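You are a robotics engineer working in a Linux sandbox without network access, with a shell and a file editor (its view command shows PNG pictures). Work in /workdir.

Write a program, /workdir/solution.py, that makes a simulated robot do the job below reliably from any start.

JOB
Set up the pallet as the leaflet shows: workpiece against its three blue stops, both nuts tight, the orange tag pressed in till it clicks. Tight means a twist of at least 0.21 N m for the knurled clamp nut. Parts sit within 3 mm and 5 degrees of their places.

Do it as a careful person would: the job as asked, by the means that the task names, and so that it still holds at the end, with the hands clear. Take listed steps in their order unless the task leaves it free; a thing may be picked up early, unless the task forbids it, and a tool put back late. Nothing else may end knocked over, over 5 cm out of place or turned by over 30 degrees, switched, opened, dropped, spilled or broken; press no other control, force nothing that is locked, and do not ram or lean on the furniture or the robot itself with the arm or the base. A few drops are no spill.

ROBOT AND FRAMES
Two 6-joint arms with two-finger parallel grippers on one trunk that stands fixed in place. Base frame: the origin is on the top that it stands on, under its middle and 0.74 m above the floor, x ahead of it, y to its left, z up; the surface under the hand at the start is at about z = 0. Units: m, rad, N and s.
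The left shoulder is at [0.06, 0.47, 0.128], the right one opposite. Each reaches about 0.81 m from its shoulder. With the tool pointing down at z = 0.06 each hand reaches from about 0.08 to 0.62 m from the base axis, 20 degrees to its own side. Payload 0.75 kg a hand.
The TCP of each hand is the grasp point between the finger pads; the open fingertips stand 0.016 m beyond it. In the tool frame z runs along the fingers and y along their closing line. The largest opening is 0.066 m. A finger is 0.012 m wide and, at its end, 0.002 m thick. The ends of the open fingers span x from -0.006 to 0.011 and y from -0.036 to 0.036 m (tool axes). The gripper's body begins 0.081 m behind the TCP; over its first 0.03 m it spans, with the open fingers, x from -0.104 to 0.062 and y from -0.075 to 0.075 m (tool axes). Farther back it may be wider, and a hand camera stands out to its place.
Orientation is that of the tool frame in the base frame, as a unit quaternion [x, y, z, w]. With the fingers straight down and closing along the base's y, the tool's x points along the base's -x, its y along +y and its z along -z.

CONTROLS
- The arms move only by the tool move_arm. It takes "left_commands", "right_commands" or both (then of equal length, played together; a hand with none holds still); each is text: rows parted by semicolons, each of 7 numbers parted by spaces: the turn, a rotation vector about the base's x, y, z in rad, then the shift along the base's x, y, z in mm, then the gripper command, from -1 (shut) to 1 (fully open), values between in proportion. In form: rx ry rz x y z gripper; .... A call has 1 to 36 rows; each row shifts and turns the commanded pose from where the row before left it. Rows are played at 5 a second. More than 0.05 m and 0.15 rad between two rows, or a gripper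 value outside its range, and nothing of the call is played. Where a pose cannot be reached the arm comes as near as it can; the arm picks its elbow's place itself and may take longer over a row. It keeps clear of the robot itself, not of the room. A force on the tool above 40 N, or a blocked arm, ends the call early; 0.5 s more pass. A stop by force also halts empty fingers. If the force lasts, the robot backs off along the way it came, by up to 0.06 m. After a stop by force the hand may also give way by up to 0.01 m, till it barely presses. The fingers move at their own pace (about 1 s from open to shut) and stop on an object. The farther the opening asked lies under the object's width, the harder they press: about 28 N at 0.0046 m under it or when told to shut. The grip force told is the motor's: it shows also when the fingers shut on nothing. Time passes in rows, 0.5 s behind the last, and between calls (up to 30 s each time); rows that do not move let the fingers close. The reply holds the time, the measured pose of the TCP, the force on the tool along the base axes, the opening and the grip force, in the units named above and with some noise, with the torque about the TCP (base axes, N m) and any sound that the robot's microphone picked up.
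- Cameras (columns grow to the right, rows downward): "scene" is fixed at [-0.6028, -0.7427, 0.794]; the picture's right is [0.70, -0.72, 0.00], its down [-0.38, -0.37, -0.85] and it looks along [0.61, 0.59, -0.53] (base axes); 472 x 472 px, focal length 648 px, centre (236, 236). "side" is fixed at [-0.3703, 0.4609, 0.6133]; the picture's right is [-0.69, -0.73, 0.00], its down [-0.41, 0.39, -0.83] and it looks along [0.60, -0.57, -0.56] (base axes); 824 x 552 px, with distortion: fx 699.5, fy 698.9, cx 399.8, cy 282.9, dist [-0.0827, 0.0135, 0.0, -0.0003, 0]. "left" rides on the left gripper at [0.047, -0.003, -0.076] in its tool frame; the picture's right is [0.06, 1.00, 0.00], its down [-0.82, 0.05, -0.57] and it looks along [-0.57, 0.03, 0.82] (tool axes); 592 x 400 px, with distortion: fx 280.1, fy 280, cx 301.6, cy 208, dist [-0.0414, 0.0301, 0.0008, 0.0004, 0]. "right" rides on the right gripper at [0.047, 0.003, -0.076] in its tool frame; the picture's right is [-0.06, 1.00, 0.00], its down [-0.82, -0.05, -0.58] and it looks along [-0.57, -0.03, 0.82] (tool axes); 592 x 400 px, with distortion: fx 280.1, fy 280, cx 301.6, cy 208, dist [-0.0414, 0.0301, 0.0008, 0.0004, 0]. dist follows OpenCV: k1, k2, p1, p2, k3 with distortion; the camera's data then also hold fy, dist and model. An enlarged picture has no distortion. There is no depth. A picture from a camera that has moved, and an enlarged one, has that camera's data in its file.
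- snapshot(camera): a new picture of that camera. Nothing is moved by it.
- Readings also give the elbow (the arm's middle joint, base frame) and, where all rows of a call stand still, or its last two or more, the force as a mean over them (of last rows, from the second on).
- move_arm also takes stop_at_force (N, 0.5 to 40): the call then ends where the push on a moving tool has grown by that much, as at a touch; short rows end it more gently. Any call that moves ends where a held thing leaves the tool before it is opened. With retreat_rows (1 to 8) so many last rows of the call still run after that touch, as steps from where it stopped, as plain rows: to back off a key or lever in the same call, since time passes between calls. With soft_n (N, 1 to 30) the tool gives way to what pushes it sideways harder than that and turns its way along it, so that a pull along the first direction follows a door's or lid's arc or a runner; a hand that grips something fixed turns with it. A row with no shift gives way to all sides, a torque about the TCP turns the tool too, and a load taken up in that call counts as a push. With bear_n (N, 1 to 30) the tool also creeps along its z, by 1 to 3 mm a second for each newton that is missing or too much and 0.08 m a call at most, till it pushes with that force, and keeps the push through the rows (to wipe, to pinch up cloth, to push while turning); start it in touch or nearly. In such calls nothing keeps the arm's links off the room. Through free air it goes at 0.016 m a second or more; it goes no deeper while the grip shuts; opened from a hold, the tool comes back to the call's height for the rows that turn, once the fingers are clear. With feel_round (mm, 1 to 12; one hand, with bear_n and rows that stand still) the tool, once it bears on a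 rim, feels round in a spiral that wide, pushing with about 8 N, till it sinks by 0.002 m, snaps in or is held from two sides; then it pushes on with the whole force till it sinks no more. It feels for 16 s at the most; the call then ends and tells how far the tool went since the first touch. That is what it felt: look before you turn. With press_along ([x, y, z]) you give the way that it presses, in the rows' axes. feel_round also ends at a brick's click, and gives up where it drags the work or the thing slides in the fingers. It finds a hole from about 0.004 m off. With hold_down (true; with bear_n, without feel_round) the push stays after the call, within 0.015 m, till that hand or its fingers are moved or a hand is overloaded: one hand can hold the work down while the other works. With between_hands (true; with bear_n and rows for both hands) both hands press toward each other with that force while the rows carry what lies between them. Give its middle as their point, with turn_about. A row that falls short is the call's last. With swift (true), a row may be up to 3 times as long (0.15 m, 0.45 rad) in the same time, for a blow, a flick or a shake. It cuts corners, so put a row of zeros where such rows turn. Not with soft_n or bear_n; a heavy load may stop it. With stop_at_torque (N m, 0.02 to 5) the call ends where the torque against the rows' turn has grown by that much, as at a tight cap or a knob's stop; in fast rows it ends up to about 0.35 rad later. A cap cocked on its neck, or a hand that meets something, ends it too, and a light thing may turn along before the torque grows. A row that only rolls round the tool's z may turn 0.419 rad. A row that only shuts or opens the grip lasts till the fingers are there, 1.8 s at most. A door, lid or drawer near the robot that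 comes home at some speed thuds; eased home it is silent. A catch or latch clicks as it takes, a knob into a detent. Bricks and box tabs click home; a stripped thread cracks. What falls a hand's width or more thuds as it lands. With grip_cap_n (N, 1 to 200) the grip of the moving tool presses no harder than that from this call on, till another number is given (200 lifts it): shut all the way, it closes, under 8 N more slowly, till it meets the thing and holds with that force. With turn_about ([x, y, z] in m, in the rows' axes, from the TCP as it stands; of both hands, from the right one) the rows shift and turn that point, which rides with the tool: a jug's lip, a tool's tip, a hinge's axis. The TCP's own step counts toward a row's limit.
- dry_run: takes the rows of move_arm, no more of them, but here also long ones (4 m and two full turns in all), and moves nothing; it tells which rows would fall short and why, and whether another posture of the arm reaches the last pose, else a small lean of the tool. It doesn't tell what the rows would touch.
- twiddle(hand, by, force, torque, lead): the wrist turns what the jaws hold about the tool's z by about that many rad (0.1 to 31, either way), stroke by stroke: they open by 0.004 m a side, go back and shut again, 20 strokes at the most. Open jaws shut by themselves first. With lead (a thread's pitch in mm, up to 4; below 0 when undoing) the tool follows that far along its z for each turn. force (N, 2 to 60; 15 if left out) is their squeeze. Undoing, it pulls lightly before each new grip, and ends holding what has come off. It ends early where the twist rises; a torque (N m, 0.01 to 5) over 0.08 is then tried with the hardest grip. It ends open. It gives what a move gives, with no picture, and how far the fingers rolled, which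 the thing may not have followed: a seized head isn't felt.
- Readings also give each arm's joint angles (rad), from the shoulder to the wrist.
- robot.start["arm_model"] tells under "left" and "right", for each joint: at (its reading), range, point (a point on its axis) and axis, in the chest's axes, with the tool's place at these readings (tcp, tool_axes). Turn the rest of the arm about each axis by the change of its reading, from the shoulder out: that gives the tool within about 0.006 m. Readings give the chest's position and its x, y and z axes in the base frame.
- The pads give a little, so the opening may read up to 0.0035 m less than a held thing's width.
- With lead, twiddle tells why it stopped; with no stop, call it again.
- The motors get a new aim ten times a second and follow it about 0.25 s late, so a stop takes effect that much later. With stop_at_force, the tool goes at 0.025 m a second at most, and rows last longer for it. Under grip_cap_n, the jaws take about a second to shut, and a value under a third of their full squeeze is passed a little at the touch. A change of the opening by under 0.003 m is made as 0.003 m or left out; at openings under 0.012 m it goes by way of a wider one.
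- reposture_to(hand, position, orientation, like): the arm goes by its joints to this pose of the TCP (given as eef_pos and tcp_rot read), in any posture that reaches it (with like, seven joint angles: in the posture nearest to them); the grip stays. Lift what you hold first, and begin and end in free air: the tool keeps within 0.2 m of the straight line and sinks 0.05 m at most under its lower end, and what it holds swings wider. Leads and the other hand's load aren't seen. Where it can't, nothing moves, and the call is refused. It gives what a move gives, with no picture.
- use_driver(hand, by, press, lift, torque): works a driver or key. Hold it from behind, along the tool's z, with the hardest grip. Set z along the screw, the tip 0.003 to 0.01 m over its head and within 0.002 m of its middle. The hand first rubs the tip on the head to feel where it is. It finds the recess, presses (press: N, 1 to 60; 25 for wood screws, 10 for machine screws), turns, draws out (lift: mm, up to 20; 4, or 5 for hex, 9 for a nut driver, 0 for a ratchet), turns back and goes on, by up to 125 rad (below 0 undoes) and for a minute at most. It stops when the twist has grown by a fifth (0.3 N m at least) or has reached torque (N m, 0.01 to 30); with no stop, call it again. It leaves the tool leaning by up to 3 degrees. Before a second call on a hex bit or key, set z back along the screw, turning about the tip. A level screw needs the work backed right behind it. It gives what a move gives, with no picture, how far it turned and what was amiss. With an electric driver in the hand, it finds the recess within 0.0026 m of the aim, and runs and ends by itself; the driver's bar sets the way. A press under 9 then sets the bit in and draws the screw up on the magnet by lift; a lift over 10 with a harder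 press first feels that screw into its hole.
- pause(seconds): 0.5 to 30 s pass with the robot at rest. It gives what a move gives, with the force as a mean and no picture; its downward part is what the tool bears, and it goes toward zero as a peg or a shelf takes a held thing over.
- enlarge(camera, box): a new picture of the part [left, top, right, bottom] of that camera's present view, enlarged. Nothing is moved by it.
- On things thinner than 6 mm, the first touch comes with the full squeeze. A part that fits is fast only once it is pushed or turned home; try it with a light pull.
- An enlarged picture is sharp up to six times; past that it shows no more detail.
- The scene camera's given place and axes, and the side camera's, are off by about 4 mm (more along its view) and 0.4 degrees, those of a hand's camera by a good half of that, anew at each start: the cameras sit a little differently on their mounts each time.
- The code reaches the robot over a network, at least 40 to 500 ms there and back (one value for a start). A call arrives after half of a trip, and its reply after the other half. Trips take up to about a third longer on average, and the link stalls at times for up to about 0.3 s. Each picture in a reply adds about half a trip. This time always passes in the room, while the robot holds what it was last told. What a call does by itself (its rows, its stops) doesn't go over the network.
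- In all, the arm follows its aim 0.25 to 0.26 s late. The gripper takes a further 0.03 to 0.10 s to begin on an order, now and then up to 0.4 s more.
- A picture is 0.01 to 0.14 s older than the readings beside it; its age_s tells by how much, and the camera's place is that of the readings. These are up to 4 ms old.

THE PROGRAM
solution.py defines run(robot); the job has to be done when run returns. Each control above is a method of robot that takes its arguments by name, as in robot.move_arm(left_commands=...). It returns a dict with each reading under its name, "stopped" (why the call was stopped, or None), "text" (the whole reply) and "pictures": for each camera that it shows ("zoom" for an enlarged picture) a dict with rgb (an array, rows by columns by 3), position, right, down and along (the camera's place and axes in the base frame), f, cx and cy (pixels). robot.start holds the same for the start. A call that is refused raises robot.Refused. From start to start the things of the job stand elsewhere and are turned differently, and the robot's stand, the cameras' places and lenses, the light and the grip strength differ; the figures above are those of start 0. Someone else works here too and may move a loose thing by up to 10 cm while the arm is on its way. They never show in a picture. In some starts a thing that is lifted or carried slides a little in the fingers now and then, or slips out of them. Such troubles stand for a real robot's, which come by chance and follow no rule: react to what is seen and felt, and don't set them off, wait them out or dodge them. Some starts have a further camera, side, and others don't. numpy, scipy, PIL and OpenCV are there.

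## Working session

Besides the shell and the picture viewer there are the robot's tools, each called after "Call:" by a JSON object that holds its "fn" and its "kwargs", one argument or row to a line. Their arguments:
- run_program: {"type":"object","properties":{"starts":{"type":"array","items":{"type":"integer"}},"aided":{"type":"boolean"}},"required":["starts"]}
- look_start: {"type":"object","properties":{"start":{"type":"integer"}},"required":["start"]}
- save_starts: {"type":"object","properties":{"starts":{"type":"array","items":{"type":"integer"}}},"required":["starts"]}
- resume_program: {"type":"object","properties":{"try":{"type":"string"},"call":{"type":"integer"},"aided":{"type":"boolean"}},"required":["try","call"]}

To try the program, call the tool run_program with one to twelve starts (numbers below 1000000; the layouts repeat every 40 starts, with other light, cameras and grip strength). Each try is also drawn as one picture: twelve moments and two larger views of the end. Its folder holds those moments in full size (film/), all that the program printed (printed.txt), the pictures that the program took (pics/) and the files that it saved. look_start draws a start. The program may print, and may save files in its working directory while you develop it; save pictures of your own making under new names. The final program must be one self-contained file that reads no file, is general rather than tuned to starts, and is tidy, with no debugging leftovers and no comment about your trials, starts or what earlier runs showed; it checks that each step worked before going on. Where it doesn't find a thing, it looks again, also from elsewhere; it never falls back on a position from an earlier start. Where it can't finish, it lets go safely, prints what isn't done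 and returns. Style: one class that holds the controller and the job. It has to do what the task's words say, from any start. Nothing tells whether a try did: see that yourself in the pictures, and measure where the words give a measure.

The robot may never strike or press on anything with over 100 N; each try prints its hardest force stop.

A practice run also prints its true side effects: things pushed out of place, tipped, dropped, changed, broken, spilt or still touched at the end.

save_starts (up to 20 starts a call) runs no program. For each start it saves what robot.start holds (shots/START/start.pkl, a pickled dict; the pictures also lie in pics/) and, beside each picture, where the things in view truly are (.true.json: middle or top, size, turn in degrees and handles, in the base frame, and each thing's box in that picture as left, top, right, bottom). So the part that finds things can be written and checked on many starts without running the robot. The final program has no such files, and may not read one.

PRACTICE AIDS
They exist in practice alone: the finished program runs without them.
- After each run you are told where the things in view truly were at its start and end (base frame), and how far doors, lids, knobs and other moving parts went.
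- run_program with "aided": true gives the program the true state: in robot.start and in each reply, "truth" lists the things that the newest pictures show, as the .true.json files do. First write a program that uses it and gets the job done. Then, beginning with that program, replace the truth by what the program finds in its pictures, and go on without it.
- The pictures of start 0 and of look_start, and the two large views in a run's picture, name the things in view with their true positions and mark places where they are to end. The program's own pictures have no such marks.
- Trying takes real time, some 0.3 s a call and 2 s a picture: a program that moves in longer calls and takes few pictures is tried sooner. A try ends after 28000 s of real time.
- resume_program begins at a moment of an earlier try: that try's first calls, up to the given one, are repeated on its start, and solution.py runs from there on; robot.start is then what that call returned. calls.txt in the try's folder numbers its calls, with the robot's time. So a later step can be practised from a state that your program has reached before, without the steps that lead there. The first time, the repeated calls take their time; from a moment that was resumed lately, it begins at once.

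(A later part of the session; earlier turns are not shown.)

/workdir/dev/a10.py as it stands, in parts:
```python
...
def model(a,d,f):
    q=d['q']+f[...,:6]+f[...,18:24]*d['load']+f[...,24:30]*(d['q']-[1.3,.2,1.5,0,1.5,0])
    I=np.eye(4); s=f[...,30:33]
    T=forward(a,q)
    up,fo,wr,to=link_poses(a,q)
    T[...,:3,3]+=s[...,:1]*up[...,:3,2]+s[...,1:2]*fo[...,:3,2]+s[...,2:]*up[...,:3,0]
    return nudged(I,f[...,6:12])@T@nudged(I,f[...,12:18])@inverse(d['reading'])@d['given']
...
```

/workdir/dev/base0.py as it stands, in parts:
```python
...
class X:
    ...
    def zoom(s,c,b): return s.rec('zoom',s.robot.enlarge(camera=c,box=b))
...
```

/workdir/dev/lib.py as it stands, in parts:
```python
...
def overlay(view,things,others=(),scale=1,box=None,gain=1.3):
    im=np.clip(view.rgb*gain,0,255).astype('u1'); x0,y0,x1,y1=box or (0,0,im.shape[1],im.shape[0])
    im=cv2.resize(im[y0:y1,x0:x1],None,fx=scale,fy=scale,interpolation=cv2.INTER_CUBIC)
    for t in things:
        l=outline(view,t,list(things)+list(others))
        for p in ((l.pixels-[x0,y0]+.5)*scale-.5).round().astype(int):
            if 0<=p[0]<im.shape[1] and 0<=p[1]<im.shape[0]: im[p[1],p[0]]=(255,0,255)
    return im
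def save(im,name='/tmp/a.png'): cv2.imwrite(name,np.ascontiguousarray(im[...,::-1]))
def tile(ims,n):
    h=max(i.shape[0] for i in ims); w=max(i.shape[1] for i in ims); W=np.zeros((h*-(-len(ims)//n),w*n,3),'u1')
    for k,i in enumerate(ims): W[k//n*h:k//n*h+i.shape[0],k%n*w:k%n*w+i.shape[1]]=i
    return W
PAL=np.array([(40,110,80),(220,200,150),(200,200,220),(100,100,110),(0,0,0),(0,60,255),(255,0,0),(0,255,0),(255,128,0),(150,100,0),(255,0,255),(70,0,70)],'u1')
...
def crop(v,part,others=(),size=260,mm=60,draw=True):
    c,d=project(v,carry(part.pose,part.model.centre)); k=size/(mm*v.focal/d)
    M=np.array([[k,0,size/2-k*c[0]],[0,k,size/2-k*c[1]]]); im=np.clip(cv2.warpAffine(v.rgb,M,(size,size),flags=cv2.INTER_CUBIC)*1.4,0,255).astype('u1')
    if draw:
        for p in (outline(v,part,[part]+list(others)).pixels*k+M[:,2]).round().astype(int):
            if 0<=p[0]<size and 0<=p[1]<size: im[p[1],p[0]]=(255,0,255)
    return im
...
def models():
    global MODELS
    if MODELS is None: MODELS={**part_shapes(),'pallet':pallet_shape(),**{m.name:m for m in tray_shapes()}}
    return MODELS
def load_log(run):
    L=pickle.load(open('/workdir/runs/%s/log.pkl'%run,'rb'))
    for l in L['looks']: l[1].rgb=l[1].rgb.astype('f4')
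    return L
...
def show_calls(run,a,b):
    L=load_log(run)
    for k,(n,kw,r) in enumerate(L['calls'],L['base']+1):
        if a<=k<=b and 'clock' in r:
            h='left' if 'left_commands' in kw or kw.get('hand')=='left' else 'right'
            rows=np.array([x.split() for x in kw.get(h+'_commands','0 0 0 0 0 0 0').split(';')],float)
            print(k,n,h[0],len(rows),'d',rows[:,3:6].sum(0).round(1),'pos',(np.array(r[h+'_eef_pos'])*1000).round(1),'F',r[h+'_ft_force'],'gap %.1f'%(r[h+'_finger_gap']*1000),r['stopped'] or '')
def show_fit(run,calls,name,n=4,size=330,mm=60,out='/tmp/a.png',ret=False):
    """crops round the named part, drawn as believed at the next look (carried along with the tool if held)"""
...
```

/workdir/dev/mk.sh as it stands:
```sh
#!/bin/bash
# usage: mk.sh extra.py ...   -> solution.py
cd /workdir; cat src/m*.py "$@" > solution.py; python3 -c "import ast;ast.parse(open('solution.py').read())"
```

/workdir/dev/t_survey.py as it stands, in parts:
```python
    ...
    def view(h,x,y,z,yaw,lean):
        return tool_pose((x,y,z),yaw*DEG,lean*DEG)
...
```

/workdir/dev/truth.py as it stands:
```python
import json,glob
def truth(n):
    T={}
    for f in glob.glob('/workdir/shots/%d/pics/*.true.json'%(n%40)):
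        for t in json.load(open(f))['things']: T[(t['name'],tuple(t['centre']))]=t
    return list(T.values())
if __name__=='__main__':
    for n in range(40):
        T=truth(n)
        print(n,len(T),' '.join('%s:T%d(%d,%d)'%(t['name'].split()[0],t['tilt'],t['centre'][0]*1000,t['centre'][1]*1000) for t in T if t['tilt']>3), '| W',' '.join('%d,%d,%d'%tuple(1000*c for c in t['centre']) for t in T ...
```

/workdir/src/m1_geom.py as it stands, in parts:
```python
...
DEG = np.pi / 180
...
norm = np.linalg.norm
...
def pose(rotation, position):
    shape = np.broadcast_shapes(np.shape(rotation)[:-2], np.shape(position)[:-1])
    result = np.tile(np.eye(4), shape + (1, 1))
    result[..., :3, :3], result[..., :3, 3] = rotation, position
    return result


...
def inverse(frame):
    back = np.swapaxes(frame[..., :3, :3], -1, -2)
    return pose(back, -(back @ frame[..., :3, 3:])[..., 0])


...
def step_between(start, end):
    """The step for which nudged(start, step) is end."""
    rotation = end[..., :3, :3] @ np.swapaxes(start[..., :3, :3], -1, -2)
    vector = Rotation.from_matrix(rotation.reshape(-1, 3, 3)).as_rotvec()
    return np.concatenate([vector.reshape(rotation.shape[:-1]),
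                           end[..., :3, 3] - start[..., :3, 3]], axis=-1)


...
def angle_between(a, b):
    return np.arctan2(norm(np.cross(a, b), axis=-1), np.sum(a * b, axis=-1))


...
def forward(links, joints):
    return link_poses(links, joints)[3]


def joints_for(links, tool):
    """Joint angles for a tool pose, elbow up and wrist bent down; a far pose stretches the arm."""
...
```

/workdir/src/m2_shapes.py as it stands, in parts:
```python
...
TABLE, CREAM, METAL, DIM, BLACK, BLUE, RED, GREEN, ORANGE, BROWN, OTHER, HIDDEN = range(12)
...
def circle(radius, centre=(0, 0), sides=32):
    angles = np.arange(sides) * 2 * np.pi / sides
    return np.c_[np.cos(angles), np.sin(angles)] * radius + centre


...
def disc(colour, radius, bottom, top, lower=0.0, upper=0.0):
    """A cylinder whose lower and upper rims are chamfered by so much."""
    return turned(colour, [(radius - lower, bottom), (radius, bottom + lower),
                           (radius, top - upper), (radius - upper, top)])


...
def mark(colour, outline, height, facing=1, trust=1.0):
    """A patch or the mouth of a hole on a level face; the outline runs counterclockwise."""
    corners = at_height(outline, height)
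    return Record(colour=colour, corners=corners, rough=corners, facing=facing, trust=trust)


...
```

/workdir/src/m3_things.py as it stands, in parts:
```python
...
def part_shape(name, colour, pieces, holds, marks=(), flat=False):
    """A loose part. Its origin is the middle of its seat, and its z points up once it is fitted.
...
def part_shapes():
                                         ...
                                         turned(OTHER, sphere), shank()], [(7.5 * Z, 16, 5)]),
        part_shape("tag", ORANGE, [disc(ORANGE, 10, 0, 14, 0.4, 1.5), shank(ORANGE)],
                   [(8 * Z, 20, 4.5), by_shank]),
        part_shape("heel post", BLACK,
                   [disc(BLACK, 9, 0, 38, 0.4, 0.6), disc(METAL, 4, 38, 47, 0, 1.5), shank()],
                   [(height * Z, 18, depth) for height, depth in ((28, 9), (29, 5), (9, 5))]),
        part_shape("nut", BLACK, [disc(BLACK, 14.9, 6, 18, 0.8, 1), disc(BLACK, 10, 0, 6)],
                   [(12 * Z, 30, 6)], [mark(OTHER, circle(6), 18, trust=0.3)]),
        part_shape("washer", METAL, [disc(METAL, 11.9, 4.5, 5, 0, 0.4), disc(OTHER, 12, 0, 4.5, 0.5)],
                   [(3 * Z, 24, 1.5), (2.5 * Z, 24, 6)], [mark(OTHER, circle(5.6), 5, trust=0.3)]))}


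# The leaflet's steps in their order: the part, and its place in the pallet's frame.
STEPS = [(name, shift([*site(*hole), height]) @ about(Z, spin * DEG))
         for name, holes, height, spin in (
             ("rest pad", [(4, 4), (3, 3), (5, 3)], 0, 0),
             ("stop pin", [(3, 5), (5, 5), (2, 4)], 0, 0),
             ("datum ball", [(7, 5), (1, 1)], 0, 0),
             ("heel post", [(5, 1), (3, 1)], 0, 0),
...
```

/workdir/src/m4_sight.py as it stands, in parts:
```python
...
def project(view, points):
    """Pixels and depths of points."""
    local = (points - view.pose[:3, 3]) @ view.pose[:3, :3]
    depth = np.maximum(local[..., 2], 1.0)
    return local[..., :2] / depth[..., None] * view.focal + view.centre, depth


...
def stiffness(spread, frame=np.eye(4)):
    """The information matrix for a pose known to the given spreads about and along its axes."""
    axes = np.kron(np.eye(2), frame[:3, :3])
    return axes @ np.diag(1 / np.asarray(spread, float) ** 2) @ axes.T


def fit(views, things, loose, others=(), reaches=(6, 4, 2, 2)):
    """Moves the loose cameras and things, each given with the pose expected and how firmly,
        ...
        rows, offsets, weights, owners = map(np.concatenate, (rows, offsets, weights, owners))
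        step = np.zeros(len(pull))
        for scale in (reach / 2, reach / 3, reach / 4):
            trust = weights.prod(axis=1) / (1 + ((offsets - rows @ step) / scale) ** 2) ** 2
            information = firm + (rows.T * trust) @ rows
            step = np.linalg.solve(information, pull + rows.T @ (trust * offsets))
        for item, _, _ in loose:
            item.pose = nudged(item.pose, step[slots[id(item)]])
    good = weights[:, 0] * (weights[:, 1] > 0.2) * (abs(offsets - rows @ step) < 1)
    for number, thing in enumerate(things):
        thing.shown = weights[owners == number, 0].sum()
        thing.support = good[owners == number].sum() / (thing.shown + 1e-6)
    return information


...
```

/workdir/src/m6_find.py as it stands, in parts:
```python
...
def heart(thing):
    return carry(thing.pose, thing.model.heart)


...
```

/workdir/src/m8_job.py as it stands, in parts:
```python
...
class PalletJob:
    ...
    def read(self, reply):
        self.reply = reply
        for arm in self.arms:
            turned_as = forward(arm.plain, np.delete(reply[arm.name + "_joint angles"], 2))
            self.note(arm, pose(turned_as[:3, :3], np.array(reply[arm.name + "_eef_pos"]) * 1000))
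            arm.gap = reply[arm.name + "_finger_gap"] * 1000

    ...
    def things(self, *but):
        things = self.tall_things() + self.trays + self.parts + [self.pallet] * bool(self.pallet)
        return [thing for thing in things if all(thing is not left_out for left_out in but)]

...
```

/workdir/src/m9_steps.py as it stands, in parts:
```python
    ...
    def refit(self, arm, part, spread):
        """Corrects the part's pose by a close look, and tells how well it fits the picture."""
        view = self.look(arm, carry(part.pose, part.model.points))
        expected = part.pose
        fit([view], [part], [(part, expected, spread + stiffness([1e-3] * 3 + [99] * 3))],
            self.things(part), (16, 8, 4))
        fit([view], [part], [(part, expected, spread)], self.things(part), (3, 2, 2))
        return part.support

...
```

View /tmp/a.png

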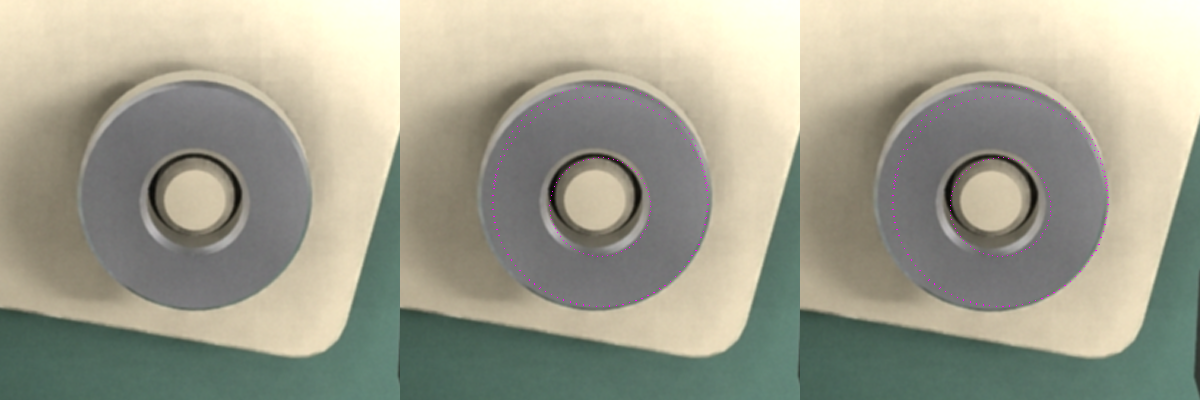

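```bash
cd /workdir; python3 - <<'E'
import sys; sys.path.insert(0,'dev')
from truth import truth
seen=set()
for n in range(40):
    for t in truth(n):
        k=(t['name'],tuple(t['size']),t['tilt'])
        if k not in seen and t['tilt']==0: seen.add(k); print(n,k,t['foot_top_z'],t['centre'])
E
cat > /tmp/v.py <<'E'
exec(open('/workdir/dev/lib.py').read())
for run in('022_start15','021_start15'):
  for l in load_log(run)['looks']:
    v=l[1]; p=[p for n,p in l[2] if n=='washer'][0]; print(l[0],v.pose[:3,3],l[3][:3,3],v.focal,l[4],p[:3,3],norm(v.pose[:3,3]-p[:3,3]))
E
python3 /tmp/v.py
```

```text
0 ('grid pallet', (0.22, 0.16, 0.094), 0) [0.0, 0.095] [0.188, -0.051, 0.047]
0 ('rest pad', (0.02, 0.02, 0.026), 0) [0.0, 0.026] [0.28, 0.134, 0.013]
0 ('stop pin', (0.016, 0.016, 0.044), 0) [0.0, 0.044] [0.28, 0.241, 0.022]
0 ('heel post', (0.018, 0.018, 0.059), 0) [0.009, 0.068] [0.244, 0.221, 0.038]
0 ('datum ball', (0.016, 0.016, 0.044), 0) [0.009, 0.053] [0.152, 0.221, 0.031]
0 ('aluminium workpiece', (0.1, 0.058, 0.024), 0) [0.013, 0.037] [0.228, -0.285, 0.025]
0 ('strap clamp', (0.022, 0.078, 0.012), 0) [0.013, 0.025] [0.135, -0.217, 0.019]
0 ('thick washer', (0.024, 0.024, 0.005), 0) [0.021, 0.026] [0.072, -0.175, 0.023]
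368 [  56.07 -257.06  152.04] [  52.63 -209.55   77.25] 796.9 37.0 [  53.53 -212.     21.  ] 138.59511787816052
368 [  44.35 -256.4   160.18] [  52.95 -209.6    85.36] 826.1 40.0 [  53.53 -212.     22.63] 144.83120652454974
370 [  44.26 -259.2   137.92] [  53.54 -213.09   62.75] 705.3 40.0 [  53.65 -214.07   26.8 ] 120.30045093777446
374 [  44.64 -260.62  152.3 ] [  54.   -214.88   76.92] 609.3 23.099999999999998 [  54.02 -215.26   60.88] 102.49305954657927
376 [169.56 -76.5  218.11] [121.76 -73.46 143.48] 629.6 23.099999999999998 [119.85 -72.12 125.55] 105.15994693578318
377 [169.56 -76.5  218.11] [121.77 -73.46 143.48] 280.1 23.099999999999998 [123.01 -72.34 129.82] 99.90018331444602
379 [165.95 -77.01 198.94] [119.66 -73.76 123.38] 280.1 23.099999999999998 [121.17 -72.63 109.75] 99.90018331444601
381 [165.78 -74.92 191.12] [119.29 -71.81 115.68] 280.1 23.099999999999998 [120.75 -70.6  102.05] 99.90018331444601
383 [165.26 -75.93 189.91] [118.5  -72.18 114.67] 280.1 23.099999999999998 [119.92 -70.96 101.03] 99.900183314446
389 [165.86 -96.32 205.13] [118.26 -88.46 130.73] 813.8 39.199999999999996 [119.94 -69.81  74.  ] 141.4428494641042
390 [165.86 -96.22 205.23] [118.26 -88.38 130.83] 280.1 39.199999999999996 [119.91 -69.42  72.06] 143.39976961126982
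392 [  38.9  -343.42  164.03] [  53.71 -312.53   82.24] 840.0 39.199999999999996 [119.91 -69.42  72.06] 300.1589239253673
394 [  31.75 -341.63  143.76] [  43.58 -310.66   61.52] 706.5 39.199999999999996 [119.91 -69.42  72.06] 294.98103735185236
```

```bash
cd /workdir; rm -f /tmp/a.png; cat > /tmp/v.py <<'E'
exec(open('/workdir/dev/lib.py').read())
ims=[]
for run,c in(('021_start15',370),('021_start15',374),('021_start15',376),('021_start15',389)):
  for l in load_log(run)['looks']:
    if l[0]==c:
      v=l[1]; p=[p for n,p in l[2] if n=='washer'][0]; part=Record(model=models()['washer'],pose=p)
      ims.append(crop(v,part,size=350,mm=45,draw=c!=389))
save(tile(ims,4))
E
python3 /tmp/v.py; python3 - <<'E'
import pickle,json,glob
for f in sorted(glob.glob('/workdir/runs/022_start15/pics/*zoom.json')): print(f,json.load(open(f)))
E
```

```text
/workdir/runs/022_start15/pics/413_zoom.json {'position': [0.0541, -0.2591, 0.1511], 'right': [-0.9964, -0.0832, 0.012], 'down': [-0.0608, 0.8114, 0.5813], 'along': [-0.0581, 0.5786, -0.8136], 'f': 796.9, 'cx': 297.8, 'cy': 441.7, 'age_s': 0.044}
```

View /tmp/a.png

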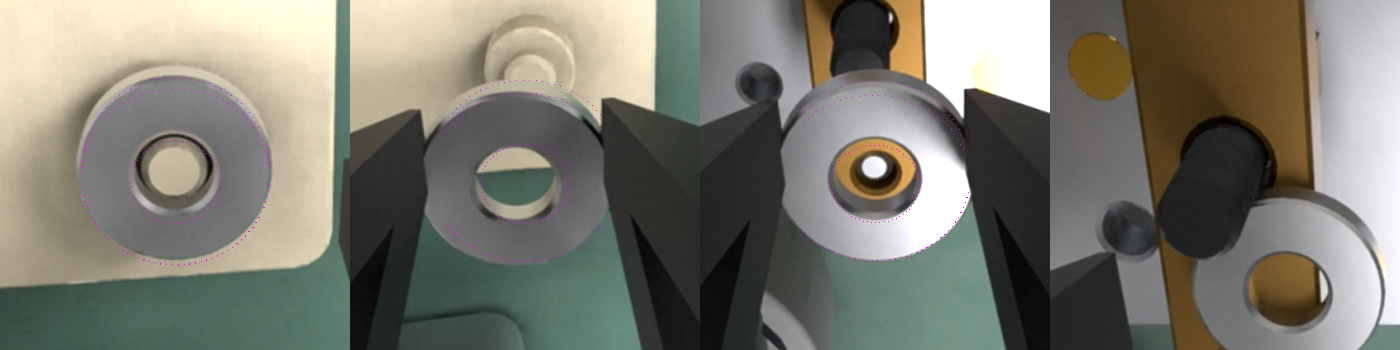

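```bash
cd /workdir; rm -f /tmp/a.png; cat > /tmp/v.py <<'E'
exec(open('/workdir/dev/lib.py').read())
def plan(v,c,z,mm=36,k=12):
    g=(np.arange(mm*k)+.5)/k-mm/2; P=np.stack([c[0]+g[None]+0*g[:,None],c[1]-g[:,None]+0*g[None],np.full((mm*k,)*2,z)],-1)
    return np.clip(cv2.remap(v.rgb,project(v,P)[0].astype('f4'),None,cv2.INTER_CUBIC)*1.2,0,255).astype('u1')
ims=[]
for run,c,z,ctr in(('022_start15',368,26,None),('021_start15',392,26,None),('021_start15',389,79,None)):
  for l in load_log(run)['looks']:
    if l[0]==c:
      v=l[1]; W=[p for n,p in l[2] if n=='washer']; p=W[c==392][:3,3]
      if c==392: print(p)
      if c==389: p=p+[-5,-14,0]
      im=plan(v,p,z)
      for r in(5.25,12,13): cv2.circle(im,(216,216),int(r*12),(255,0,255),1)
      ims.append(im)
save(tile(ims,4))
E
python3 /tmp/v.py
```

```text
[  42.79 -315.91   22.05]
```

View /tmp/a.png

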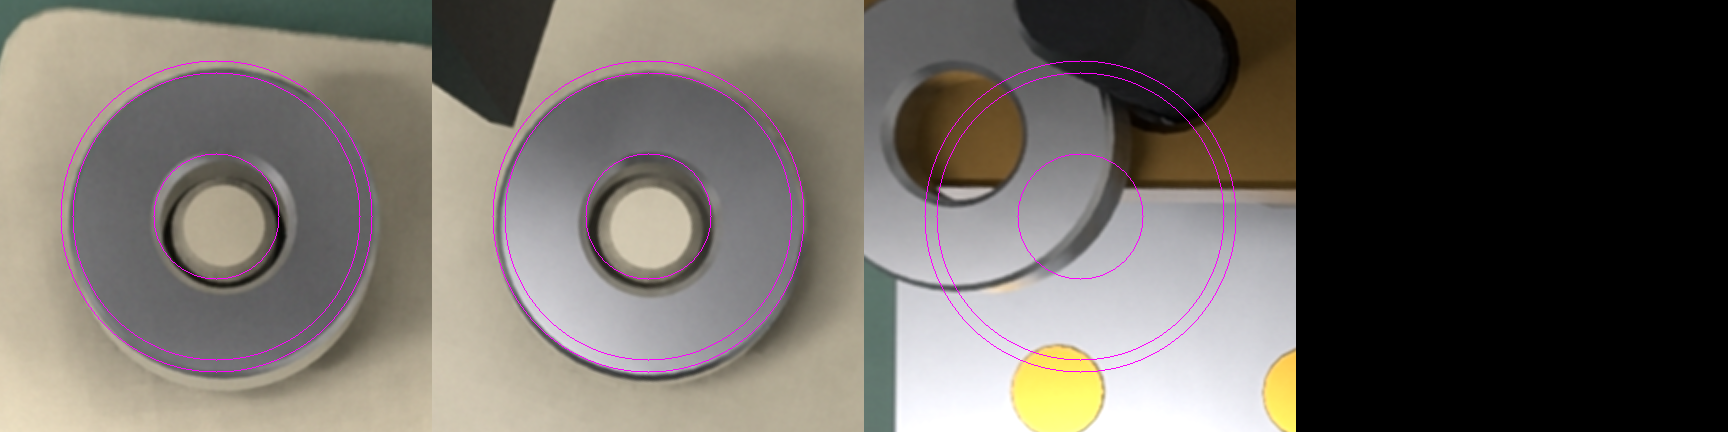

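```bash
cd /workdir; python3 - <<'E'
p='src/m3_things.py'; s=open(p).read()
a=s.index('        part_shape("washer"'); b=s.index('# The leaflet')
s=s[:a]+'''        part_shape("washer", METAL, [disc(METAL, 13, 4.5, 5, 0, 0.5), disc(OTHER, 13, 0, 4.5, 0.5)],
                   [(3 * Z, 26, 1.5), (2.5 * Z, 26, 6)], [mark(OTHER, circle(5.8), 5, trust=0.3)]))}


'''+s[b:]
open(p,'w').write(s)
E
dev/mk.sh dev/spy.py dev/t2.py
```

```text
(no output)
```

Call:
{"fn": "resume_program", "kwargs": {
  "try": "020_start15",
  "call": 365
}}

```text
start 15: the program crashed; ended at 515 s after 11 calls; force stops 0; side effects: washer is still touched; picture: runs/023_start15/film.png
truly, at the start (base frame, m): grid pallet middle [0.145, -0.04, 0.047], turned -90.0 degrees; rest pad middle [0.106, 0.221, 0.022], turned -90.0 degrees; rest pad middle [0.106, 0.175, 0.022], turned -90.0 degrees; rest pad middle [0.106, 0.129, 0.022], turned -90.0 degrees; stop pin middle [0.278, 0.171, 0.022], turned -34.0 degrees; stop pin middle [0.198, 0.175, 0.031], turned -90.0 degrees; stop pin middle [0.198, 0.129, 0.031], turned -90.0 degrees; heel post middle [0.244, 0.221, 0.038], turned -90.0 degrees; heel post middle [0.244, 0.175, 0.038], turned -90.0 degrees; datum ball middle [0.16, 0.254, 0.022], turned -75.0 degrees; datum ball middle [0.152, 0.175, 0.031], turned -90.0 degrees; aluminium workpiece middle [0.206, -0.318, 0.025], turned -102.0 degrees; strap clamp middle [0.115, -0.252, 0.019], turned -96.0 degrees; thick washer middle [0.05, -0.213, 0.023], turned -96.0 degrees; strap clamp middle [0.111, -0.292, 0.019], turned -96.0 degrees; thick washer middle [0.039, -0.316, 0.023], turned -96.0 degrees
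truly, at the end (base frame, m): grid pallet middle [0.145, -0.04, 0.047], turned -90.0 degrees; rest pad middle [0.145, -0.07, 0.026], turned 140.0 degrees; rest pad middle [0.145, -0.01, 0.026], turned 20.0 degrees; stop pin middle [0.206, -0.07, 0.035], turned -33.0 degrees; stop pin middle [0.206, -0.01, 0.035], turned 68.0 degrees; stop pin middle [0.175, 0.02, 0.035], turned 33.0 degrees; heel post middle [0.085, -0.07, 0.042], turned 142.0 degrees; heel post middle [0.085, -0.01, 0.042], turned -7.0 degrees; datum ball middle [0.085, 0.05, 0.035], turned -100.0 degrees; datum ball middle [0.262, -0.048, 0.008], turned 95.0 degrees; aluminium workpiece middle [0.169, -0.037, 0.051], turned -90.0 degrees; strap clamp middle [0.114, -0.071, 0.069], turned -90.0 degrees; thick washer middle [0.051, -0.211, 0.06], turned -95.0 degrees; strap clamp middle [0.114, -0.01, 0.069], turned -90.0 degrees; thick washer middle [0.039, -0.316, 0.023], turned -96.0 degrees; knurled clamp nut middle [0.17, -0.203, 0.022], turned 50.0 degrees
washer [  53.5 -212.    22.6]
 take [-0.9  0.1  0.1] [0.6 1.8 1.5] [-0.2 -0.5 -0.1]
Traceback (most recent call last):
  File "solution.py", line 1383, in run
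    arm,part,goal=fetch(job,k,20); s=job.sink(arm,goal[2,3]+15); print(' short',s.round(1)); job.look(arm,carry(part.pose,part.model.points))
                  ~~~~~^^^^^^^^^^
  File "solution.py", line 1375, in fetch
    job.take(arm,part,g,w); print(name,arm.name,'gap %.1f'%arm.gap,'hold err',step_between(inverse(g),arm.hold)*[57,57,57,1,1,1],'sup %.2f'%part.support)
    ~~~~~~~~^^^^^^^^^^^^^^
  File "solution.py", line 1263, in take
    self.check_hold(arm)
    ~~~~~~~~~~~~~~~^^^^^
  File "solution.py", line 1272, in check_hold
    raise RuntimeError(f"the {part.model.name} has slipped")
RuntimeError: the washer has slipped
```

```bash
cd /workdir; rm -f /tmp/a.png; cat > /tmp/v.py <<'E'
exec(open('/workdir/dev/lib.py').read())
L=load_log('023_start15')['looks']; l=L[-1]; v=l[1]
p=[p for n,p in l[2] if n=='washer'][0]; part=Record(model=models()['washer'],pose=p)
ims=[crop(v,part,size=400,mm=45)]
spread=stiffness([0.01, 0.02, 0.01, 2, 1.5, 2],l[3])
fit([v],[part],[(part,p,spread+stiffness([1e-3]*3+[99]*3))],[],(16,8,4)); fit([v],[part],[(part,p,spread)],[],(3,2,2)); print(part.support,part.pose[:3,3],p[:3,3],l[4],(inverse(l[3])@part.pose)[:3])
ims.append(crop(v,part,size=400,mm=45)); ims.append(cv2.resize(PAL[v.labels],(592,400))); save(np.hstack(ims))
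E
python3 /tmp/v.py
```

```text
0.31623983213841345 [  54.39 -210.14   55.71] [  53.84 -213.34   57.92] 24.6 [[-0.26  0.96  0.   -0.24]
 [ 0.96  0.26  0.   -0.99]
 [ 0.    0.   -1.   15.44]]
```

View /tmp/a.png

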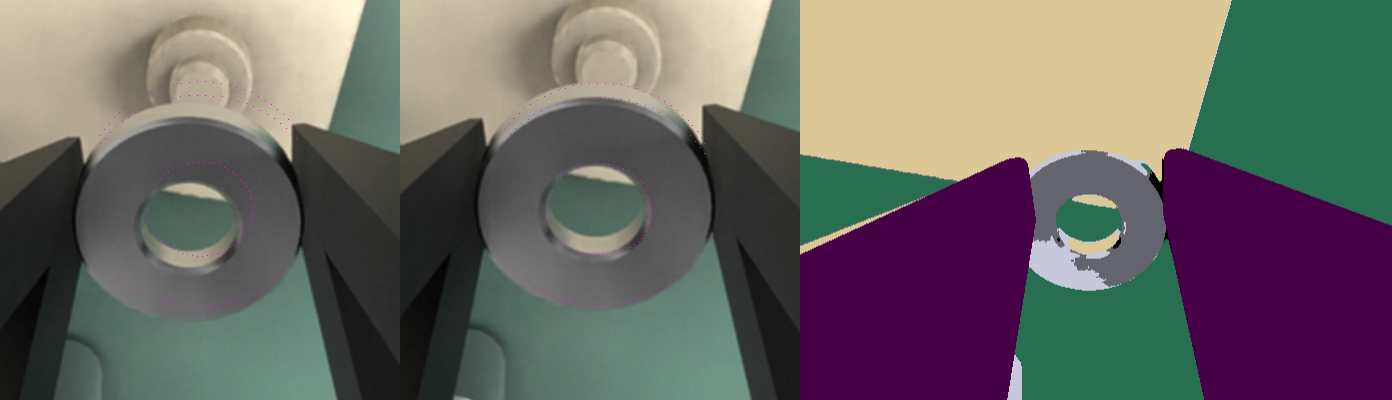

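```bash
cd /workdir; rm -f /tmp/a.png; cat > /tmp/v.py <<'E'
exec(open('/workdir/dev/lib.py').read())
L=load_log('023_start15')['looks']; print([l[0] for l in L])
show_fit('023_start15',[l[0] for l in L[:2]],'washer',size=400,mm=45)
for l in L: print(l[0],l[3][:3,3],[p for n,p in l[2] if n=='washer'][0][:3,3],l[3][:3,0])
show_calls('023_start15',366,380)
E
python3 /tmp/v.py
```

```text
[368, 370, 376]
368 [  52.27 -209.57   77.21] [  53.53 -212.     21.  ] [ 0.13 -0.99 -0.  ]
370 [  53.75 -211.64   52.31] [  54.24 -212.5    21.01] [ 0.15 -0.99 -0.  ]
376 [  53.45 -210.45   71.15] [  53.84 -213.34   57.92] [ 0.14 -0.99  0.  ]
366 pause r 1 d [0. 0. 0.] pos [ 223.6 -196.8  131.7] F [-2.1, -2.2, 0.2] gap 66.0 
367 move_arm r 18 d [-177.1  -15.7  -55.3] pos [  48.4 -210.5   76.9] F [0.1, 2.2, -0.6] gap 38.9 
369 move_arm r 5 d [  3.8  -3.1 -28.1] pos [  50.1 -212.5   51.7] F [0.3, 0.4, 0.8] gap 38.9 
371 move_arm r 4 d [ -0.5  -0.4 -19.2] pos [  50.4 -213.    32.7] F [-0.9, 0.7, 1.2] gap 38.9 
372 move_arm r 2 d [-3.3 -0.   0.1] pos [  48.9 -214.7   31.3] F [-0.4, 0.2, 0.3] gap 38.9 
373 move_arm r 2 d [2.9 5.5 3.8] pos [  49.7 -212.4   32.9] F [-0.9, -1.0, -0.1] gap 38.9 
374 move_arm r 1 d [0. 0. 0.] pos [  49.7 -211.9   33.5] F [-0.2, -2.9, 0.2] gap 24.6 
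375 move_arm r 5 d [-0.1  1.1 40.1] pos [  49.6 -211.2   70.6] F [-0.6, 0.5, -1.4] gap 24.6 
```

View /tmp/a.png

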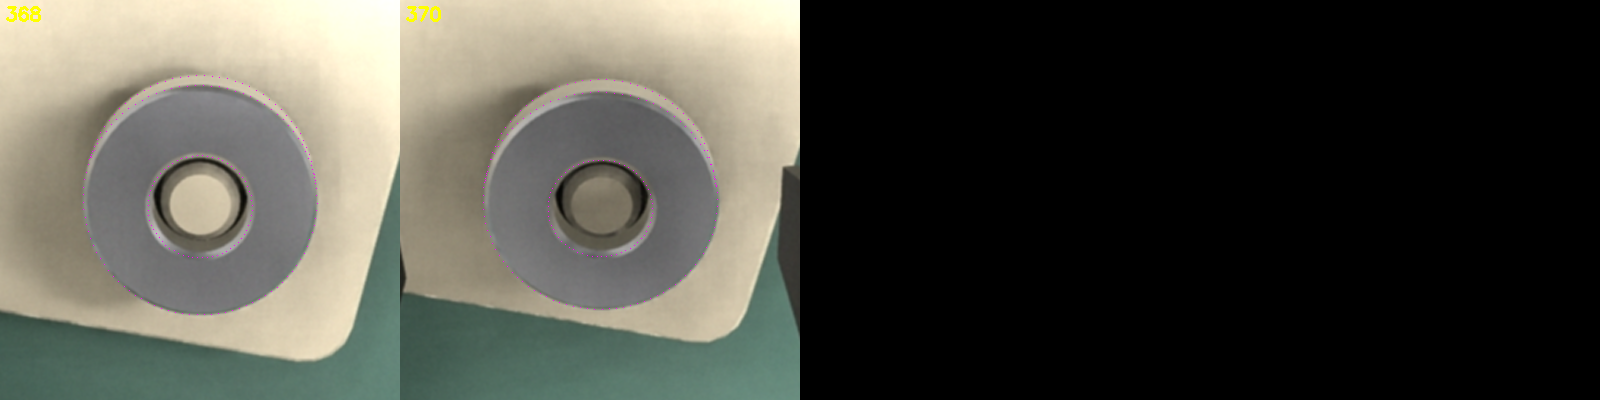

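```bash
cd /workdir; rm -f /tmp/a.png; python3 - <<'E'
p='src/m4_sight.py'; s=open(p).read()
s=s.replace("(abs(offsets - rows @ step) < 1)","(abs(offsets - rows @ step) < reach / 2)")
open(p,'w').write(s)
E
cat > /tmp/v.py <<'E'
exec(open('/workdir/dev/lib.py').read())
ims=[]
for run,c in(('023_start15',376),('021_start15',374),('021_start15',376)):
  l=[l for l in load_log(run)['looks'] if l[0]==c][0]; v=l[1]
  p=[p for n,p in l[2] if n=='washer'][0]
  for sz in(.3,3):
    part=Record(model=models()['washer'],pose=p)
    spread=stiffness([0.01, 0.02, 0.01, 2, 1.5, sz],l[3])
    fit([v],[part],[(part,p,spread+stiffness([1e-3]*3+[99]*3))],[],(20,12,8,6)); fit([v],[part],[(part,p,spread)],[],(4,4,3,3)); print(c,sz,'%.2f'%part.support,(inverse(l[3])@part.pose)[:3,3],(inverse(l[3])@p)[:3,3],angle_between(part.pose[:3,2],Z)/DEG)
  ims.append(crop(v,part,size=400,mm=36))
save(np.hstack(ims))
E
python3 /tmp/v.py
```

```text
376 0.3 0.66 [ 0.75 -1.52 13.03] [ 2.86  0.01 13.24] 0.14493117457799778
376 3 0.68 [ 0.94 -1.52 12.72] [ 2.86  0.01 13.24] 0.4953333324762428
374 0.3 0.62 [-0.02 -1.22 16.47] [ 0.25  0.   16.05] 4.159609452081229
374 3 0.75 [-1.71 -1.54 19.37] [ 0.25  0.   16.05] 1.1986942363368893
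376 0.3 0.78 [-1.07 -1.62 18.37] [-1.77 -1.4  17.95] 1.324276669471361
376 3 0.78 [-2.35 -1.54 20.55] [-1.77 -1.4  17.95] 1.2883394771202454
```

View /tmp/a.png

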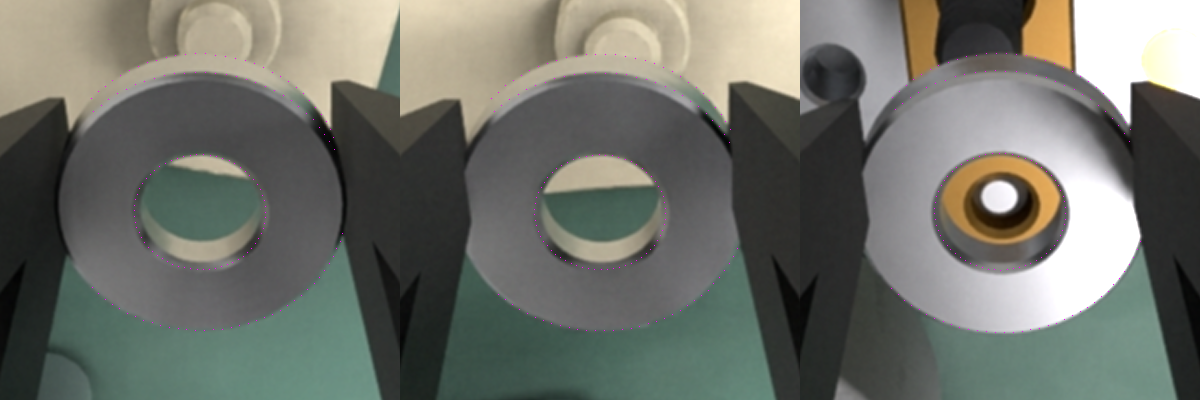

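```bash
cd /workdir; python3 - <<'E'
p='src/m9_steps.py'; s=open(p).read()
a=s.index('        expected = part.pose\n'); b=s.index('        return part.support')
s=s[:a]+'''        expected, scale = part.pose, view.focal / project(view, heart(part))[1]
        for firmness, reaches in ((spread + stiffness([1e-3] * 3 + [99] * 3), (3.5, 2.5, 1.5, 1)),
                                  (spread, (0.7, 0.7, 0.5, 0.5))):
            fit([view], [part], [(part, expected, firmness)], self.things(part),
                [max(2, round(reach * scale)) for reach in reaches])
'''+s[b:]
open(p,'w').write(s)
E
dev/mk.sh dev/spy.py dev/t2.py
```

```text
(no output)
```

Call:
{"fn": "resume_program", "kwargs": {
  "try": "020_start15",
  "call": 365
}}

```text
start 15: the program ran to its end; ended at 525 s after 20 calls; force stops 0; side effects: washer is still touched; washer does not stay where it was left; picture: runs/024_start15/film.png
truly, at the start (base frame, m): grid pallet middle [0.145, -0.04, 0.047], turned -90.0 degrees; rest pad middle [0.106, 0.221, 0.022], turned -90.0 degrees; rest pad middle [0.106, 0.175, 0.022], turned -90.0 degrees; rest pad middle [0.106, 0.129, 0.022], turned -90.0 degrees; stop pin middle [0.278, 0.171, 0.022], turned -34.0 degrees; stop pin middle [0.198, 0.175, 0.031], turned -90.0 degrees; stop pin middle [0.198, 0.129, 0.031], turned -90.0 degrees; heel post middle [0.244, 0.221, 0.038], turned -90.0 degrees; heel post middle [0.244, 0.175, 0.038], turned -90.0 degrees; datum ball middle [0.16, 0.254, 0.022], turned -75.0 degrees; datum ball middle [0.152, 0.175, 0.031], turned -90.0 degrees; aluminium workpiece middle [0.206, -0.318, 0.025], turned -102.0 degrees; strap clamp middle [0.115, -0.252, 0.019], turned -96.0 degrees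; thick washer middle [0.05, -0.213, 0.023], turned -96.0 degrees; strap clamp middle [0.111, -0.292, 0.019], turned -96.0 degrees; thick washer middle [0.039, -0.316, 0.023], turned -96.0 degrees
truly, at the end (base frame, m): grid pallet middle [0.145, -0.04, 0.047], turned -90.0 degrees; rest pad middle [0.145, -0.07, 0.026], turned 140.0 degrees; stop pin middle [0.206, -0.07, 0.035], turned -33.0 degrees; stop pin middle [0.206, -0.01, 0.035], turned 68.0 degrees; heel post middle [0.085, -0.07, 0.042], turned 142.0 degrees; heel post middle [0.085, -0.01, 0.042], turned -7.0 degrees; datum ball middle [0.085, 0.05, 0.035], turned -100.0 degrees; datum ball middle [0.262, -0.048, 0.008], turned 95.0 degrees; aluminium workpiece middle [0.169, -0.037, 0.051], turned -90.0 degrees; strap clamp middle [0.114, -0.071, 0.069], turned -90.0 degrees; thick washer middle [0.115, -0.073, 0.097], turned -9.0 degrees; strap clamp middle [0.114, -0.01, 0.069], turned -90.0 degrees; thick washer middle [0.039, -0.317, 0.023], turned -96.0 degrees; knurled clamp nut middle [0.17, -0.203, 0.022], turned 50.0 degrees; knurled clamp nut middle [0.101, -0.325, 0.022], turned -96.0 degrees; data tag middle [0.163, 0.089, 0.01], turned 180.0 degrees
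washer [  53.5 -212.    22.6]
 take [ 0.1 -0.4 -0.2]
washer right gap 24.6 hold err [ 0.25  0.63  0.48 -1.41 -1.52 -1.38] sup 0.69
 tilt 0.7 [-0.9  1.3 -5.8] [ 0.6 -0.3 -0.3] [-0.4  2.2 -2.8] [ 0.1 -1.1 -0.9] [0.4 0.3 0.2]
 short 4.6
CP 385 stuck t=-1
```

```bash
cd /workdir; rm -f /tmp/a.png; cat > /tmp/v.py <<'E'
exec(open('/workdir/dev/lib.py').read())
show_calls('024_start15',375,390)
L=load_log('024_start15')['looks']
for l in L[3:]: print(l[0],l[3][:3,3],[p for n,p in l[2] if n=='washer'][0][:3,3],l[3][:3,0], l[1].focal)
print([p for n,p in l[2] if n=='pallet'][0]@STEPS[13][1])
ims=[]
for l in L[-2:]:
    T=[Record(model=models()[nm],pose=p) for nm,p in l[2] if nm in('pallet','washer')]
    pal=[t for t in T if t.model.name=='pallet'][0]
    O=[Record(model=models()[nm],pose=p) for nm,p in l[2] if nm in models() and nm!='pallet']
    p0=pal.pose; fit([l[1]],[pal],[(pal,pal.pose,stiffness([0.01]*3+[3]*3))],O,(8,4,2,2)); print(step_between(p0,pal.pose)*[57,57,57,1,1,1],pal.support,pal.shown)
    ims.append(overlay(l[1],T,O))
save(tile(ims,2))
E
python3 /tmp/v.py
```

```text
375 move_arm r 15 d [ 66.4 137.5  69.8] pos [113.6 -74.3 137.2] F [-0.6, -2.0, -1.2] gap 24.6 
378 move_arm r 4 d [ -1.9  -1.2 -23. ] pos [115.2 -72.2 118.3] F [-0.1, 1.6, 1.0] gap 24.6 
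380 move_arm r 4 d [ 0.1 -0.9 -6.2] pos [114.8 -73.1 112.4] F [-0.1, 0.5, 1.1] gap 24.6 
382 move_arm r 2 d [1.  3.9 0.7] pos [115.3 -72.  110.2] F [-0.8, -2.1, 0.0] gap 24.6 
383 move_arm r 2 d [-0.4 -4.4  3. ] pos [115.  -73.4 109.1] F [0.0, 2.5, -0.1] gap 24.6 
384 move_arm r 5 d [ -0.1  -0.2 -15.3] pos [114.9 -73.8 105.9] F [-0.1, -2.3, 9.4] gap 24.6 
376 [119.76 -74.3  137.18] [120.01 -72.84 126.03] [ 1.    0.1  -0.02] 583.2
377 [119.76 -74.3  137.17] [119.3  -72.86 124.8 ] [ 1.    0.1  -0.02] 280.1
379 [121.5  -72.52 118.27] [121.51 -70.95 105.9 ] [1.   0.07 0.02] 280.1
381 [120.98 -73.1  112.53] [120.96 -71.48 100.17] [1.   0.08 0.02] 280.1
385 [120.54 -73.94 106.08] [120.53 -72.21  93.73] [1.   0.08 0.02] 589.5
[[ -0.01   1.     0.   119.94]
 [ -1.    -0.01  -0.   -69.81]
 [ -0.    -0.     1.    74.  ]
 [  0.     0.     0.     1.  ]]
[ 0.13 -0.03 -0.12  0.68  0.57  0.4 ] 0.8760183419166352 1063.544496053352
[ 0.54  0.52 -0.19  0.63  0.08  1.67] 0.8123317437172108 819.2169715633304
```

View /tmp/a.png

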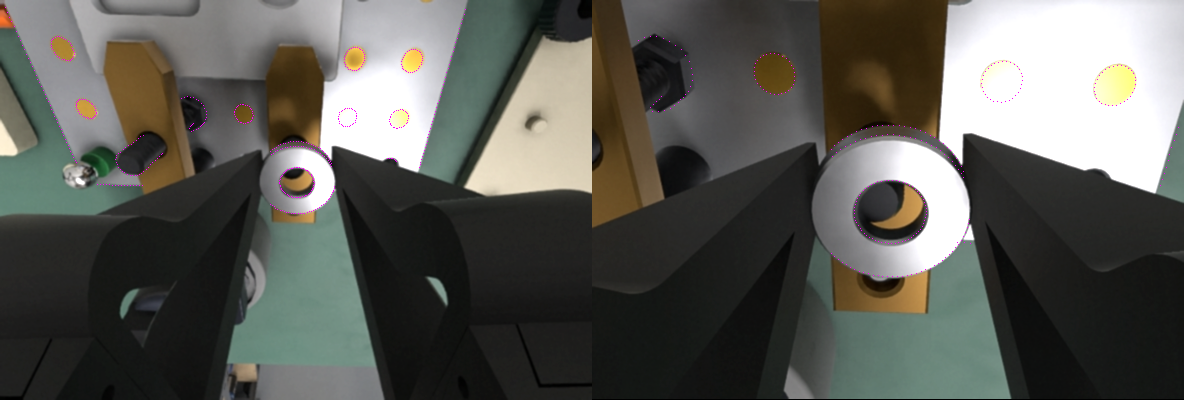

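```bash
cd /workdir; cat > /tmp/v.py <<'E'
exec(open('/workdir/dev/lib.py').read())
J=pickle.load(open('/workdir/runs/024_start15/cp385.pkl','rb')); a=J['arms'][1]
print(a.links.offsets*1000, step_between(np.eye(4),a.links.mount)*[1e3,1e3,1e3,1,1,1])
L=load_log('024_start15'); C={k:r for k,(n,kw,r) in enumerate(L['calls'],L['base']+1)}
for l in L['looks']:
    k=max(k for k in C if k<l[0] and 'right_eef_pos' in C[k]); r=C[k]
    q=np.delete(r['right_joint angles'],2); F=forward(a.plain,q); R=pose(F[:3,:3],np.array(r['right_eef_pos'])*1000); Q=pose(Rotation.from_quat(r['right_tcp_rot']).as_matrix(),R[:3,3])
    print(l[0],'q',q,'dq',(l[1].joints-q)*1000,'fk-pos',F[:3,3]-R[:3,3],'quat',step_between(R,Q)[:3]*1000,'tool',forward(a.links,joints_for(a.plain,R))[:3,3]-l[3][:3,3])
E
python3 /tmp/v.py
```

```text
[ -3.79   1.17   2.02 -12.12  -2.98   7.71] [2.62 2.87 0.01 0.66 1.22 0.  ]
368 q [ 1.61 -0.19  2.31  0.02  1.01 -0.12] dq [ 2.19 -4.4   6.    0.48 -2.15  1.14] fk-pos [-0.05 -0.02 -0.05] quat [-1.05 -0.61 -1.34] tool [0.65 1.53 0.44]
370 q [ 1.6  -0.13  2.35  0.01  0.93 -0.11] dq [ 3.6  -3.74  5.27  0.64 -3.47 -0.32] fk-pos [ 0.28 -0.53  0.1 ] quat [-0.07  0.01  0.47] tool [0.71 1.59 0.2 ]
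374 q [ 1.6  -0.18  2.34  0.02  0.97 -0.13] dq [ 2.41 -7.4   7.1   1.17 -1.57  1.08] fk-pos [ 0.18  0.06 -0.44] quat [-0.15 -0.18 -1.8 ] tool [0.58 1.8  0.32]
376 q [ 1.42  0.18  1.65  0.03  1.32 -1.83] dq [-3.65 -6.21 11.71 -0.1  -3.21 -5.24] fk-pos [-0.07  0.6   0.59] quat [-3.79  1.62 -1.92] tool [-0.99  2.23  0.31]
377 q [ 1.42  0.18  1.65  0.03  1.32 -1.83] dq [-3.64 -6.26 11.78 -0.12 -3.31 -5.33] fk-pos [-0.07  0.6   0.59] quat [-3.79  1.62 -1.92] tool [-0.99  2.23  0.31]
379 q [ 1.44  0.19  1.7  -0.01  1.25 -1.78] dq [-3.63 -7.3  10.79  0.45 -4.21 -5.85] fk-pos [ 0.1  -0.08 -0.26] quat [1.24 1.35 0.07] tool [-1.13  2.52  0.41]
381 q [ 1.44  0.19  1.71 -0.    1.23 -1.79] dq [-3.66 -7.5   9.48  0.75 -3.5  -5.32] fk-pos [ 0.    0.03 -0.56] quat [ 2.02  0.05 -0.37] tool [-1.02  2.17  0.24]
385 q [ 1.44  0.19  1.74 -0.    1.19 -1.79] dq [-3.02 -6.56  9.99  0.99 -3.24 -4.86] fk-pos [-0.19  0.11 -0.  ] quat [-0.89  1.86 -0.44] tool [-0.5   2.28  0.21]
```

```bash
cd /workdir; cat > /tmp/v.py <<'E'
exec(open('/workdir/dev/lib.py').read())
for run in('018_start15','018_start10','018_start0'):
  J=pickle.load(open(sorted(glob.glob('/workdir/runs/%s/cp*.pkl'%run))[0],'rb'))
  L=load_log(run); C={k:r for k,(n,kw,r) in enumerate(L['calls'],L['base']+1)}
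  for a in J['arms']:
    A=[];B=[];W=[]
    for l in L['looks']:
      if l[1].arm!=a.name: continue
      k=max(k for k in C if k<l[0] and 'right_eef_pos' in C[k]); r=C[k]
      q=np.delete(r[a.name+'_joint angles'],2); F=forward(a.plain,q); R=pose(F[:3,:3],np.array(r[a.name+'_eef_pos'])*1000)
      T=forward(a.plain,l[1].joints); A.append(np.c_[R[:3,:3],np.eye(3)]); B.append(T[:3,3]-R[:3,3]); W.append(step_between(R,T)[:3]*1000)
    x=np.linalg.lstsq(np.vstack(A),np.concatenate(B),rcond=1e-2)[0]; print(run,a.name,len(A),'tool',x[:3],'world',x[3:],'rms',(np.vstack(A)@x-np.concatenate(B)).reshape(-1,3).std(0),'lens',a.lens[:3,3],np.mean(W,0),np.std(W,0))
E
python3 /tmp/v.py
```

```text
018_start15 left 112 tool [ 0.87  0.15 -0.41] world [ 0.74 -0.04 -0.09] rms [0.16 0.25 0.29] lens [ 46.12  -3.08 -75.17] [1.04 0.4  0.94] [1.44 0.91 0.96]
018_start15 right 20 tool [ 0.22  1.22 -1.11] world [ 0.37 -1.25 -1.43] rms [0.12 0.13 0.11] lens [ 46.73   1.76 -74.89] [1.05 0.44 1.1 ] [0.92 0.88 0.75]
018_start10 left 112 tool [ 0.17  0.61 -0.51] world [ 0.11 -0.69 -0.32] rms [0.17 0.19 0.21] lens [ 46.92  -3.44 -75.28] [0.18 0.26 0.67] [1.22 0.75 1.04]
018_start10 right 20 tool [-1.26  0.63 -1.27] world [-1.02 -0.74 -1.16] rms [0.21 0.14 0.23] lens [ 48.33   2.24 -74.47] [-0.22  0.68  0.67] [1.1  0.83 0.93]
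018_start0 left 82 tool [ 0.05  0.75 -0.14] world [-0.2  -0.69 -0.06] rms [0.16 0.16 0.16] lens [ 46.92  -3.72 -75.46] [-0.36  0.64 -0.72] [1.26 1.07 0.99]
018_start0 right 12 tool [-1.17  0.49 -0.75] world [-1.11 -0.32 -0.58] rms [0.16 0.15 0.18] lens [ 48.42   2.51 -74.57] [0.09 0.4  1.91] [1.52 1.27 1.81]
```

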